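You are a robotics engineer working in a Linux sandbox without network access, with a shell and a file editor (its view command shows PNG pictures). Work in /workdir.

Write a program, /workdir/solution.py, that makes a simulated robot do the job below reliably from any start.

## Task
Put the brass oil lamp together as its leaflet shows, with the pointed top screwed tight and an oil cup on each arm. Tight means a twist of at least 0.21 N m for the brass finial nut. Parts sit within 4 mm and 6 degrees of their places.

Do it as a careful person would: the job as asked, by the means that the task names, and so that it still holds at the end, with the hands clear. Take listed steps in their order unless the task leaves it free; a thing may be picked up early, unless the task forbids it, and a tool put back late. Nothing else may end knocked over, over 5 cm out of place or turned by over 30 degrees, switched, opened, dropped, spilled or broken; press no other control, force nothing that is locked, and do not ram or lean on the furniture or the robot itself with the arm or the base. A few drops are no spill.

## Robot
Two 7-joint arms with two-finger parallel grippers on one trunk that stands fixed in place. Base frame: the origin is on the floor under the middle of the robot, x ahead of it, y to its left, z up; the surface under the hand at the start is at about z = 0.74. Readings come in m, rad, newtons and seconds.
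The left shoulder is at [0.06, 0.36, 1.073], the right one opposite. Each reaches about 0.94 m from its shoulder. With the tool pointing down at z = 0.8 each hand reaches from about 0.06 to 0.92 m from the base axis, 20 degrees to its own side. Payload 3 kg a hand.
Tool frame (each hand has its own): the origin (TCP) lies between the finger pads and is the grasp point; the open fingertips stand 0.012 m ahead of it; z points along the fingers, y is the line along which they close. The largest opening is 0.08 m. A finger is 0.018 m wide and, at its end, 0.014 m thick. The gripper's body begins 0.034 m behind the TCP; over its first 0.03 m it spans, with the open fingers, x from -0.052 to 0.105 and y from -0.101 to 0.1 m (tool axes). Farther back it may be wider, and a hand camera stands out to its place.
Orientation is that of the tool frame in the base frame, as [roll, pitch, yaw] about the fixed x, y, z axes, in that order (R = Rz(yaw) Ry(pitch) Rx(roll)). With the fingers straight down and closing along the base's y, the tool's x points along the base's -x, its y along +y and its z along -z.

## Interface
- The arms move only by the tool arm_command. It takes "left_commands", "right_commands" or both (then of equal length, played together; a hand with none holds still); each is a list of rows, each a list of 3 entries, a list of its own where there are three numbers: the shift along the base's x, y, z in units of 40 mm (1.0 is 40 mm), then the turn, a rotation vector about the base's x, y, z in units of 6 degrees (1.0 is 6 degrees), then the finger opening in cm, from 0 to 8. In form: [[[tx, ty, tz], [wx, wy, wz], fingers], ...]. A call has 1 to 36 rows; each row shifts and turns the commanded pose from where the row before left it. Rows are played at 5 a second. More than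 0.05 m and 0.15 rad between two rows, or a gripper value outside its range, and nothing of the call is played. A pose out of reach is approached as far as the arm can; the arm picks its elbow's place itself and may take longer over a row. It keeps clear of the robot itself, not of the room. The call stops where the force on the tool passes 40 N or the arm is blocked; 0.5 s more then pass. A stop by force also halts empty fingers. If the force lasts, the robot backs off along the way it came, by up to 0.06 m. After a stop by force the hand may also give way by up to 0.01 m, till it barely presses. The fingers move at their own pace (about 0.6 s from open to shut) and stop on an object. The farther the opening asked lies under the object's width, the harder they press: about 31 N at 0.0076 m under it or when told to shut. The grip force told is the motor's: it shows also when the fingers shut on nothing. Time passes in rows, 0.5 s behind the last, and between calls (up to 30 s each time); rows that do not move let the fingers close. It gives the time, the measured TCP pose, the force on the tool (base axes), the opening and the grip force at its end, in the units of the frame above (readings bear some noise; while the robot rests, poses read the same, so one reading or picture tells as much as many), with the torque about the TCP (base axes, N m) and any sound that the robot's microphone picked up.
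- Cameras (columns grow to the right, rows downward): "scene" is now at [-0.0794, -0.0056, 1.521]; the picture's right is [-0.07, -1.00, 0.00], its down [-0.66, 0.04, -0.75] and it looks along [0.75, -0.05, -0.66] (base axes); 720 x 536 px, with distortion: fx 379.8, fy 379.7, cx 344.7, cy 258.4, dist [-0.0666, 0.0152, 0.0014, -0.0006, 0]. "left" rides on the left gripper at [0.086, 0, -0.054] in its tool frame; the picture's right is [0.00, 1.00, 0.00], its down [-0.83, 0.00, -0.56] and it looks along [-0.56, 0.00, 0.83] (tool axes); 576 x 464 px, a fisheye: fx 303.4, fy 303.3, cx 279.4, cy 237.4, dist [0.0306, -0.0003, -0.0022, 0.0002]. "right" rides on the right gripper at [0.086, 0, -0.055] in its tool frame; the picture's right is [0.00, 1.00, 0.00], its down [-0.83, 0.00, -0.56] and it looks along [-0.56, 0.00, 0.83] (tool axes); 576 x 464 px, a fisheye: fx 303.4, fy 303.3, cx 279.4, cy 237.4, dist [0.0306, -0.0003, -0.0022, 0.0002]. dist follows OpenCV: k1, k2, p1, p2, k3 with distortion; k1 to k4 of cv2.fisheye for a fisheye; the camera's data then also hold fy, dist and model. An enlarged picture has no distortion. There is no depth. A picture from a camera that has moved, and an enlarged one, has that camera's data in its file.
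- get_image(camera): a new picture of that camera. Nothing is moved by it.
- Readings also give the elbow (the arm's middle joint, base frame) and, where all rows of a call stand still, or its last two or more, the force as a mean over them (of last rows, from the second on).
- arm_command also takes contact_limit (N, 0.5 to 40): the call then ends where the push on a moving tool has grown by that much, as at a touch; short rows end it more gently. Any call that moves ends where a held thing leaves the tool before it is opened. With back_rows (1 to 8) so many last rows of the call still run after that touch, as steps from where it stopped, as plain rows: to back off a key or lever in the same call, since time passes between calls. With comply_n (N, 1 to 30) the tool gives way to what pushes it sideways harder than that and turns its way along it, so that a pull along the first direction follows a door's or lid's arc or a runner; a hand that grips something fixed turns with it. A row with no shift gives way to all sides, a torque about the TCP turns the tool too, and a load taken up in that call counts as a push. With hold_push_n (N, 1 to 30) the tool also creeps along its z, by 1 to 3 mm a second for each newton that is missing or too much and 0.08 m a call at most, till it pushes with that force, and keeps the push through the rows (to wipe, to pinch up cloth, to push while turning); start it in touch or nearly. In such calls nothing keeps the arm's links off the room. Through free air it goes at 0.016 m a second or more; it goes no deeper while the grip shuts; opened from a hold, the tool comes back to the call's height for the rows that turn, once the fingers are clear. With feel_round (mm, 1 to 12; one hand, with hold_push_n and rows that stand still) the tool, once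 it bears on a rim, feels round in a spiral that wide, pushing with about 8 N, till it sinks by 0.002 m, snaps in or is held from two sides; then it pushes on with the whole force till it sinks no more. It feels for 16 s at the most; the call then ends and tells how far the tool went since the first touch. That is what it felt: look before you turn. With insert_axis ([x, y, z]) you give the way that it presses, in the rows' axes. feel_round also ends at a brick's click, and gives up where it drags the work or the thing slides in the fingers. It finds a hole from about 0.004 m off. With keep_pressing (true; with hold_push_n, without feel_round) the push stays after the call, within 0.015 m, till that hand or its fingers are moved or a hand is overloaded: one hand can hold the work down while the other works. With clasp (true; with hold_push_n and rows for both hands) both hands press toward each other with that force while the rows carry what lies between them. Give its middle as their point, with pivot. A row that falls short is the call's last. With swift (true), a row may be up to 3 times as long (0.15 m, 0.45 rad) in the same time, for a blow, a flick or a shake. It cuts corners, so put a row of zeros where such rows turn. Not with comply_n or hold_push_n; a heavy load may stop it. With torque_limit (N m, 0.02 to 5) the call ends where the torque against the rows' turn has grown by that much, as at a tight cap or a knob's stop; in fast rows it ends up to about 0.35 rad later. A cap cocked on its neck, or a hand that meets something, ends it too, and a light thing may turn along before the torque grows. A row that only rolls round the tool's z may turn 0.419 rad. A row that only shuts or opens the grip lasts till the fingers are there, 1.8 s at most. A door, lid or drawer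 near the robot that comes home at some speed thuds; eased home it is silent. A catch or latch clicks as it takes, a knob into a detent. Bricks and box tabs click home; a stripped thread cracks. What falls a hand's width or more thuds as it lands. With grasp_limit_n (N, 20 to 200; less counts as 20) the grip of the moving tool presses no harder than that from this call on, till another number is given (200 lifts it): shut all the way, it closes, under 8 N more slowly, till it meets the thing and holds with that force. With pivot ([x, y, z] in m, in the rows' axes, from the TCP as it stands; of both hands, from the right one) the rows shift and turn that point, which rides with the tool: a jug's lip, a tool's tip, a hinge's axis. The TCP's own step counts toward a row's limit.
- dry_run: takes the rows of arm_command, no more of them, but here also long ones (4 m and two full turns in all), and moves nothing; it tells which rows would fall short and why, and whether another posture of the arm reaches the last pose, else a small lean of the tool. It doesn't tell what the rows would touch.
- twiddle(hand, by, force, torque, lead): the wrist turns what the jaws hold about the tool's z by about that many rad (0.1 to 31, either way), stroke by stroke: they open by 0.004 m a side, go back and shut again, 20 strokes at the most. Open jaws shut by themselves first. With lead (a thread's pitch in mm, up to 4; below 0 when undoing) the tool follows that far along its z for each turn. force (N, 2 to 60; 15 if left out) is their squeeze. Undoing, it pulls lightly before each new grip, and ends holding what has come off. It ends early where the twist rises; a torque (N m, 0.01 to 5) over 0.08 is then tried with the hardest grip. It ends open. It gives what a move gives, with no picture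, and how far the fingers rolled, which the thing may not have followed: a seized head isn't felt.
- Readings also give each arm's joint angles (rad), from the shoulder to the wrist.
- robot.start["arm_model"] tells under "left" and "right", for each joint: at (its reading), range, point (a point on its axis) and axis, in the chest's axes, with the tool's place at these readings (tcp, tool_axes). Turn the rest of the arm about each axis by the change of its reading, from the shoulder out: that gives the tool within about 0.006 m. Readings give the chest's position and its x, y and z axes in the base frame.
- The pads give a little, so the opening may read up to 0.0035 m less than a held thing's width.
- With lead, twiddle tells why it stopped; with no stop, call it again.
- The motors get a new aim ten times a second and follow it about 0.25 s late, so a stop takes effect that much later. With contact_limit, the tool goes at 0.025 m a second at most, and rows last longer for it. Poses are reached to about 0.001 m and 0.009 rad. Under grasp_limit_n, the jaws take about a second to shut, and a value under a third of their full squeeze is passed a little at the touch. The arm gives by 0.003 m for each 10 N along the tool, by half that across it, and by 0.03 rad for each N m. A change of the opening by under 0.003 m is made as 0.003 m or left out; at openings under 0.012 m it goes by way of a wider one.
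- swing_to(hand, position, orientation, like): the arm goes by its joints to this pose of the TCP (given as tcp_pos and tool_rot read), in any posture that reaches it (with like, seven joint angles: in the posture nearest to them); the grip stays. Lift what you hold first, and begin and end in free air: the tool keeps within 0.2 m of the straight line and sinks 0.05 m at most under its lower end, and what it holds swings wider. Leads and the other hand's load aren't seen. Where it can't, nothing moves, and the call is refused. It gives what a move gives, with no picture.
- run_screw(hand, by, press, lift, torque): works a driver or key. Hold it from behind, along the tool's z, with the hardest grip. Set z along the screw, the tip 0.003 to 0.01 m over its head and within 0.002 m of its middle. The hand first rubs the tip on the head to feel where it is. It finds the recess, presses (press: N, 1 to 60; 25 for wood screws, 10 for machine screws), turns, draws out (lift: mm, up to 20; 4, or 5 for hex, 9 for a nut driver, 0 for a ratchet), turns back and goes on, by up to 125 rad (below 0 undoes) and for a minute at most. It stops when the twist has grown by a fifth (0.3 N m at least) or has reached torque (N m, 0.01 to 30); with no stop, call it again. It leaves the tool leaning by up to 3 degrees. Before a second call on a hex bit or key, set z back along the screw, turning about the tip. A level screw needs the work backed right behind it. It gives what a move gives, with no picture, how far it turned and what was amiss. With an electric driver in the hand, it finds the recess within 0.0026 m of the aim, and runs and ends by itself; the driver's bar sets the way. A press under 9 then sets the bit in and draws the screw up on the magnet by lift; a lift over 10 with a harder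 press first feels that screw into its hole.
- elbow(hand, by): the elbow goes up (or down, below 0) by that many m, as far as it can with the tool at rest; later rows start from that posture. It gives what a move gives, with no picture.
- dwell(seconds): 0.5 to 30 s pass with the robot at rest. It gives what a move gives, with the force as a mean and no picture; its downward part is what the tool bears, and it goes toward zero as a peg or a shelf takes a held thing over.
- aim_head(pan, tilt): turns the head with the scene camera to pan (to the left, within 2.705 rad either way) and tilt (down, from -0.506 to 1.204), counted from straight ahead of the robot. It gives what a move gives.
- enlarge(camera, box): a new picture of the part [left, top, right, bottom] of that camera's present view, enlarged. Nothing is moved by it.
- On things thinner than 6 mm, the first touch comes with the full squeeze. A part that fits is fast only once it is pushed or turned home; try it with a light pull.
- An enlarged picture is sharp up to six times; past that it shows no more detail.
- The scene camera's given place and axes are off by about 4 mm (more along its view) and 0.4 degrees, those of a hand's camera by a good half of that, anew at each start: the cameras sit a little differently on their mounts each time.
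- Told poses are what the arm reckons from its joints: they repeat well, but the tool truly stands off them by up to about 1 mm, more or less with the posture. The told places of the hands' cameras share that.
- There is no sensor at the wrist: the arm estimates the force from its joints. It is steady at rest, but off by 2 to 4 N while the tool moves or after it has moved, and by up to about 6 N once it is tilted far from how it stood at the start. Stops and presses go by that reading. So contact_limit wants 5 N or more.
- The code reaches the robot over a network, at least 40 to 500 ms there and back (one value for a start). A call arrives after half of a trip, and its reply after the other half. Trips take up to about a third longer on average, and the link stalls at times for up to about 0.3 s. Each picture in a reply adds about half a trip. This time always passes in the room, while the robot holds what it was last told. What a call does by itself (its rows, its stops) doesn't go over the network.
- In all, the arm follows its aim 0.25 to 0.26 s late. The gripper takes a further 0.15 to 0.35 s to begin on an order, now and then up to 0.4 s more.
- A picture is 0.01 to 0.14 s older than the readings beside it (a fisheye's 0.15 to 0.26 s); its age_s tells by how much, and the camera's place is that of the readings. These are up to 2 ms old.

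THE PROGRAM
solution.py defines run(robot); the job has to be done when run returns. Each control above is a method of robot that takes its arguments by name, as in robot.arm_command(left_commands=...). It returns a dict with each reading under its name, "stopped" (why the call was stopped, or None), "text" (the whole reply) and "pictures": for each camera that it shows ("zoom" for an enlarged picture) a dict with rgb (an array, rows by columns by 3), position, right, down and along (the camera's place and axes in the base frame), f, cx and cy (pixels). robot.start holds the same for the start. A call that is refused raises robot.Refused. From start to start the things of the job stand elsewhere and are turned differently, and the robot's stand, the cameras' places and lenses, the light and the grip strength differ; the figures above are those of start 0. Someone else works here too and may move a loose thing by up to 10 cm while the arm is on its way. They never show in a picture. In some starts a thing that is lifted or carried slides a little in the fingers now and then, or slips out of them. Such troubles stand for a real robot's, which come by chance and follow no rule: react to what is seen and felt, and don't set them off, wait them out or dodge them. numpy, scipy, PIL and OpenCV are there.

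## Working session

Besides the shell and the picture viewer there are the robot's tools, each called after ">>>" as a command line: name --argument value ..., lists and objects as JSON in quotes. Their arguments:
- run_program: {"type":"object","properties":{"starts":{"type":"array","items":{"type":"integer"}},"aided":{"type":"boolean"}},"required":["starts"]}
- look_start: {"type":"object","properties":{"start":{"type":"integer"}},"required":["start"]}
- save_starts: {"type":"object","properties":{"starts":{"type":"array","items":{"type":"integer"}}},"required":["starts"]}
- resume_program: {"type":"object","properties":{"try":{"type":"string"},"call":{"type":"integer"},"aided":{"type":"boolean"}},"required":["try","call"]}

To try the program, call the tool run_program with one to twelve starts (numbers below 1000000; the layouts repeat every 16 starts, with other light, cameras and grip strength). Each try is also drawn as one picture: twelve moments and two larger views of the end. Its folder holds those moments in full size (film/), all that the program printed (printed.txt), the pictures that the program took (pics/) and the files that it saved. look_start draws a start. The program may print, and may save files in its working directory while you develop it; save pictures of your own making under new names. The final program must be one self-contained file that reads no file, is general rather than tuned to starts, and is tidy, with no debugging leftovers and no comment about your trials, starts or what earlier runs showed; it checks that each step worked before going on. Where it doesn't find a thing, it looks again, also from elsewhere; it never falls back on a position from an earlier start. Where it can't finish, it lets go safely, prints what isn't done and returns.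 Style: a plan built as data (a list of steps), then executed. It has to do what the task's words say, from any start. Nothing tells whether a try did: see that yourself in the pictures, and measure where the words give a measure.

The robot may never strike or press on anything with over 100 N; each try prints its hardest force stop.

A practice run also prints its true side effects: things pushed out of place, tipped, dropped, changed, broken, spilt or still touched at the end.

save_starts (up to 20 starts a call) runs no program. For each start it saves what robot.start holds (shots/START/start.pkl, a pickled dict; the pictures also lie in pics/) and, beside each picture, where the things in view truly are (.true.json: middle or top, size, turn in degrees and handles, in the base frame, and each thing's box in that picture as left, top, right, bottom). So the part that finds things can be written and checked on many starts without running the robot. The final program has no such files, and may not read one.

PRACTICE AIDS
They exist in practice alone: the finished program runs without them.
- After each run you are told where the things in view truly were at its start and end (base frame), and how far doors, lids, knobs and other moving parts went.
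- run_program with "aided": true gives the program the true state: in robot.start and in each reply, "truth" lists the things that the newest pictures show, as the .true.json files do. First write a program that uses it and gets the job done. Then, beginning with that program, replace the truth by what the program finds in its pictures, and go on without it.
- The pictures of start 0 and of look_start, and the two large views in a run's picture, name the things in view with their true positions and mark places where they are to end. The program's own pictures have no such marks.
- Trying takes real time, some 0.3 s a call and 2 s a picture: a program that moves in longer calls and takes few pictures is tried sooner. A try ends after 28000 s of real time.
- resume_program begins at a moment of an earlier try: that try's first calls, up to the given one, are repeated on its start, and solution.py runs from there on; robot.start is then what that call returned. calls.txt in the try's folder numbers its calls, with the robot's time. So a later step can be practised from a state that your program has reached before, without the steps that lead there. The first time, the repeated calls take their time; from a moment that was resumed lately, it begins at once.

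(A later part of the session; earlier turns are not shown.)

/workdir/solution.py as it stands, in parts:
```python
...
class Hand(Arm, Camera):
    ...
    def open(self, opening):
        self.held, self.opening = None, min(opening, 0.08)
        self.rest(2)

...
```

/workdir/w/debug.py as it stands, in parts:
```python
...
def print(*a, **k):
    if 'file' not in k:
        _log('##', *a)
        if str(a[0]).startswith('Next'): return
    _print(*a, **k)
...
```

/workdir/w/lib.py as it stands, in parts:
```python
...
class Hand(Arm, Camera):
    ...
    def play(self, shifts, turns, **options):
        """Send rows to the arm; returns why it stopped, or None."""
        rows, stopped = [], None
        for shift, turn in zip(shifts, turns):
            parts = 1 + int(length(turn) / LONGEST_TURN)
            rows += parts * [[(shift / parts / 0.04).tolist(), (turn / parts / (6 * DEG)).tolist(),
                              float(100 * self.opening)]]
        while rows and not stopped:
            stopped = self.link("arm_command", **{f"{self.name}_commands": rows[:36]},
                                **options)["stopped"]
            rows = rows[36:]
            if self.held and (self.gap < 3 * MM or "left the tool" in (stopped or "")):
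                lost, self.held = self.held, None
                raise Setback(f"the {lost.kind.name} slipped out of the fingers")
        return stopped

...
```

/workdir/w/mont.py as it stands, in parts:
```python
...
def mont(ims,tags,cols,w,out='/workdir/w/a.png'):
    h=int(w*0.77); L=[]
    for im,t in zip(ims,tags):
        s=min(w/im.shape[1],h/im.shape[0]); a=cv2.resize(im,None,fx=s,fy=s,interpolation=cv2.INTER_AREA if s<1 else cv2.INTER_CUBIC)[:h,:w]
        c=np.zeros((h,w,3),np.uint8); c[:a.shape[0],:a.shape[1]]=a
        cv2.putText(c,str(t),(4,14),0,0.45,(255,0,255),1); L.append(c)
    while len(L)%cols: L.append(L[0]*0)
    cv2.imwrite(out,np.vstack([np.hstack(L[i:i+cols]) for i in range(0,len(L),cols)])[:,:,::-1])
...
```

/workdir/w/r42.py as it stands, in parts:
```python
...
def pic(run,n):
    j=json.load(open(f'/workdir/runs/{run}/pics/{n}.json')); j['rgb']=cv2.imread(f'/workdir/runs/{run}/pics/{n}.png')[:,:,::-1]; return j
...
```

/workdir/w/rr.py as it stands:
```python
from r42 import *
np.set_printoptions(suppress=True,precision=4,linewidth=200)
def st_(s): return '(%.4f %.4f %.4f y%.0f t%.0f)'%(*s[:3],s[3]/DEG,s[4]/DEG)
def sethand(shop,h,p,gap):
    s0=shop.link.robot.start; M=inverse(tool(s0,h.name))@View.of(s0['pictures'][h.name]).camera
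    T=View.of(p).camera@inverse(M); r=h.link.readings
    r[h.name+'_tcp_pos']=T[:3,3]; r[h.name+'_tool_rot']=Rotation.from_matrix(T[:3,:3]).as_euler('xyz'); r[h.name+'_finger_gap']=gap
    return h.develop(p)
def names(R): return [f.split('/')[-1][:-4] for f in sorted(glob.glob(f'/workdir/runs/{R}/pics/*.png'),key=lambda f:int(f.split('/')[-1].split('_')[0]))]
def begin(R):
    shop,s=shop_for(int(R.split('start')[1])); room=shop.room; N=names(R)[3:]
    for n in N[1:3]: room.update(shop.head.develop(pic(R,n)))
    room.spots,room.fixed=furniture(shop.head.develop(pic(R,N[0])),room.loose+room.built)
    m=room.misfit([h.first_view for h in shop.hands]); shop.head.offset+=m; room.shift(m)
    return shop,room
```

View /workdir/w/a.png

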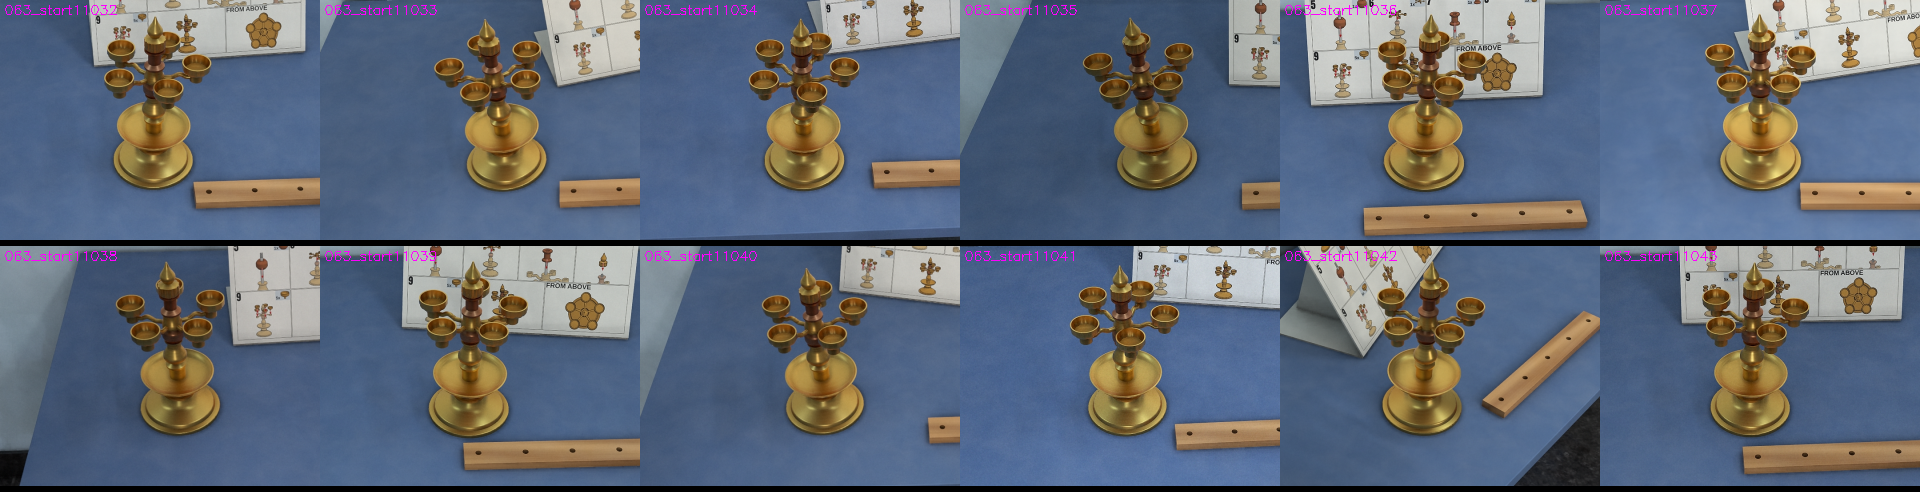

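>>> save_starts --starts '[11036,11037,11038,11040,11041,11043]'

```text
shots/11036: start.pkl, pics/000_scene.true.json, pics/000_right.true.json, pics/000_left.true.json
shots/11037: start.pkl, pics/000_scene.true.json, pics/000_right.true.json, pics/000_left.true.json
shots/11038: start.pkl, pics/000_scene.true.json, pics/000_right.true.json, pics/000_left.true.json
shots/11040: start.pkl, pics/000_scene.true.json, pics/000_right.true.json, pics/000_left.true.json
shots/11041: start.pkl, pics/000_scene.true.json, pics/000_right.true.json, pics/000_left.true.json
shots/11043: start.pkl, pics/000_scene.true.json, pics/000_right.true.json, pics/000_left.true.json
```

```bash
cd /workdir/w; sed -n 11,60p ../runs/063_start11043/calls.txt | tr '\n' ';' | sed 's/arm_command/ac/g'; echo; grep -n -i -B6 -A4 "stop\|force" ../runs/063_start11041/calls.txt | head -40; python3 - <<'E'
from rr import *
R='063_start11043'
N=[n for n in names(R)[3:] if 'scene' not in n][2:14]
mont([pic(R,n)['rgb'] for n in N],N,4,440)
E
```

```text
11 31.1 s elbow;12 31.3 s get_image;13 41.4 s ac;14 44.6 s ac;15 46.3 s ac;16 48.7 s ac;17 48.9 s get_image;18 50.4 s elbow;19 51.7 s ac;20 53.4 s ac;21 54.6 s elbow;22 59.6 s ac;23 60.8 s aim_head;24 60.9 s get_image;25 61.1 s enlarge;26 61.4 s enlarge;27 66.2 s enlarge;28 77.2 s ac;29 77.4 s get_image;30 86.5 s ac;31 89.7 s ac;32 91.5 s ac;33 92.9 s ac;34 94.6 s ac;35 95.9 s elbow;36 100.8 s ac;37 102.0 s aim_head;38 102.1 s get_image;39 102.3 s enlarge;40 102.6 s enlarge;41 107.4 s enlarge;42 118.3 s ac;43 118.5 s get_image;44 126.8 s ac;45 130.0 s ac;46 131.7 s ac;47 134.2 s ac;48 134.3 s get_image;49 137.2 s ac;50 138.4 s elbow;51 139.3 s ac;52 139.4 s get_image;53 143.2 s ac;54 144.0 s ac;55 144.2 s get_image;56 146.9 s ac;57 147.7 s ac;58 147.9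 s get_image;59 149.0 s ac;60 155.3 s ac;
```

View /workdir/w/a.png

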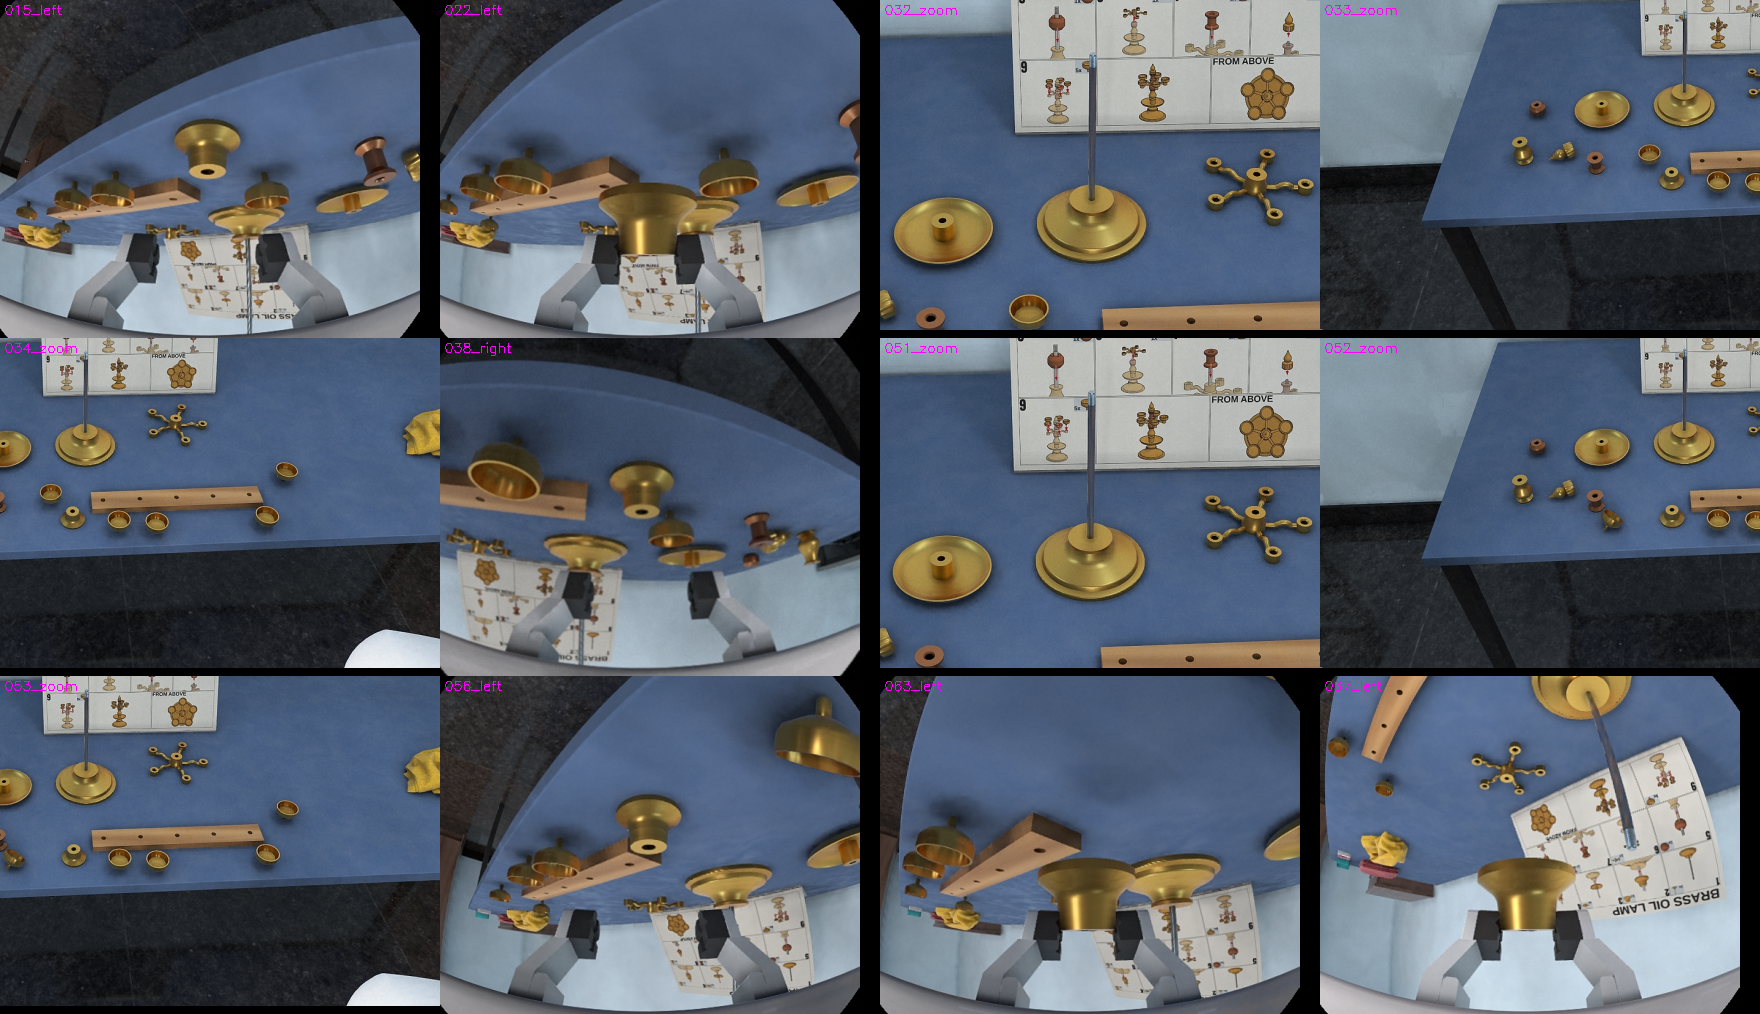

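```bash
cd /workdir/w; python3 - <<'E'
from rr import *
R='063_start11041'
N=names(R); i=[k for k,n in enumerate(N) if 'scene' in n]; print([N[k] for k in i])
k=i[-2]; M=[N[k-1],N[k+3],N[k+4],N[k+5]]
mont([pic(R,n)['rgb'] for n in M],M,4,460)
E
cd /workdir; cmp solution.py w/final_062.py && echo same; wc -l solution.py; sed -n 1,32p solution.py; grep -n "print(\|[^.]open(\|pickle\|truth\|import os\|\.save\|imwrite\|TODO" solution.py; grep -n -i "#.*\(trial\|start [0-9]\|earlier\|run [0-9]\)" solution.py; python3 - <<'E'
import ast,re
s=open('/workdir/solution.py').read(); t=ast.parse(s)
names=[n.name for n in ast.walk(t) if isinstance(n,(ast.FunctionDef,ast.ClassDef))]
names+=[x.id for n in t.body if isinstance(n,ast.Assign) for tg in n.targets for x in ast.walk(tg) if isinstance(x,ast.Name)]
names+=[a.asname or a.name for n in t.body if isinstance(n,(ast.Import,ast.ImportFrom)) for a in n.names]
print('unused:',[n for n in set(names) if len(re.findall(r'\b'+n+r'\b',s))<2 and not n.startswith('__')])
E
```

```text
['000_scene', '008_scene', '339_scene', '412_scene']
same
2301 solution.py
"""Assemble the brass oil lamp as its leaflet shows.

The job is the list PLAN at the end of this file. Things are found by fitting their turned
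shapes to the pictures; grasps and paths are chosen with a model of the arms and the room.
"""
import itertools
from collections import Counter
from contextlib import suppress
from copy import copy
from dataclasses import dataclass
from typing import Callable

import cv2
import numpy as np
from scipy.spatial import ConvexHull, cKDTree
from scipy.spatial.distance import cdist
from scipy.spatial.transform import Rotation

MM, DEG = 0.001, np.pi / 180
X, Y, Z = np.eye(3)
TABLE_Z = 0.74


class Setback(Exception):
    """An action did not work out; the step it belongs to may be tried again."""


class FallenShort(Setback):
    """An arm could not follow its rows to their end."""


# ------------------------------------------------------------------ poses (4 x 4, also stacked)
1077:    def open(self, opening):
2289:                print(f"Next: {step.goal}.")
2293:            print(f"Setback: {setback}.")
2299:        print("Not done: " + "; ".join(step.goal for step in pending) + ".")
2301:        print("The lamp is assembled.")
unused: ['run']
```

View /workdir/w/a.png

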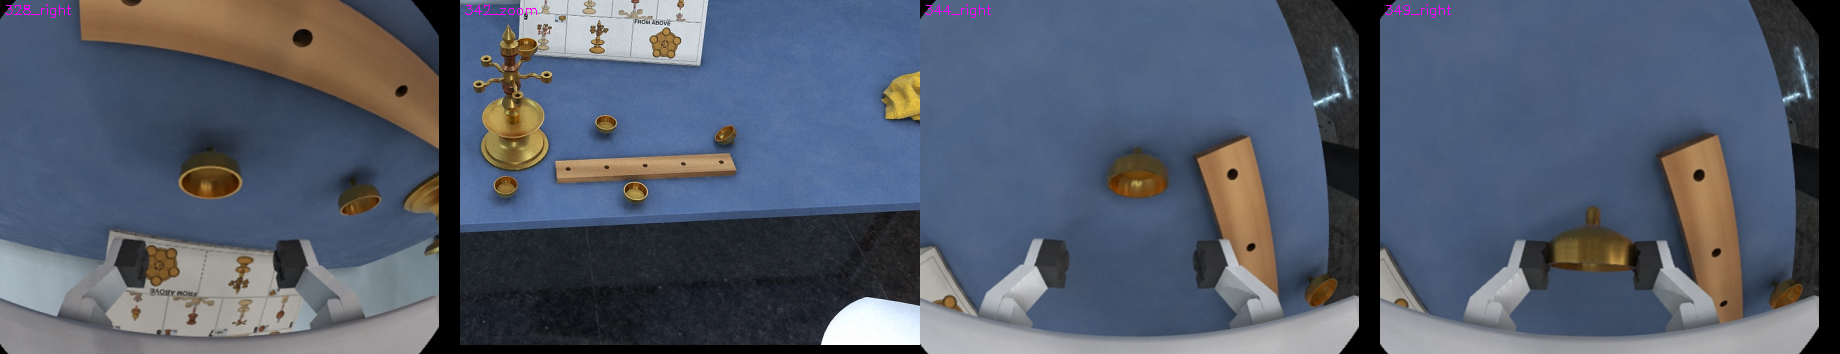

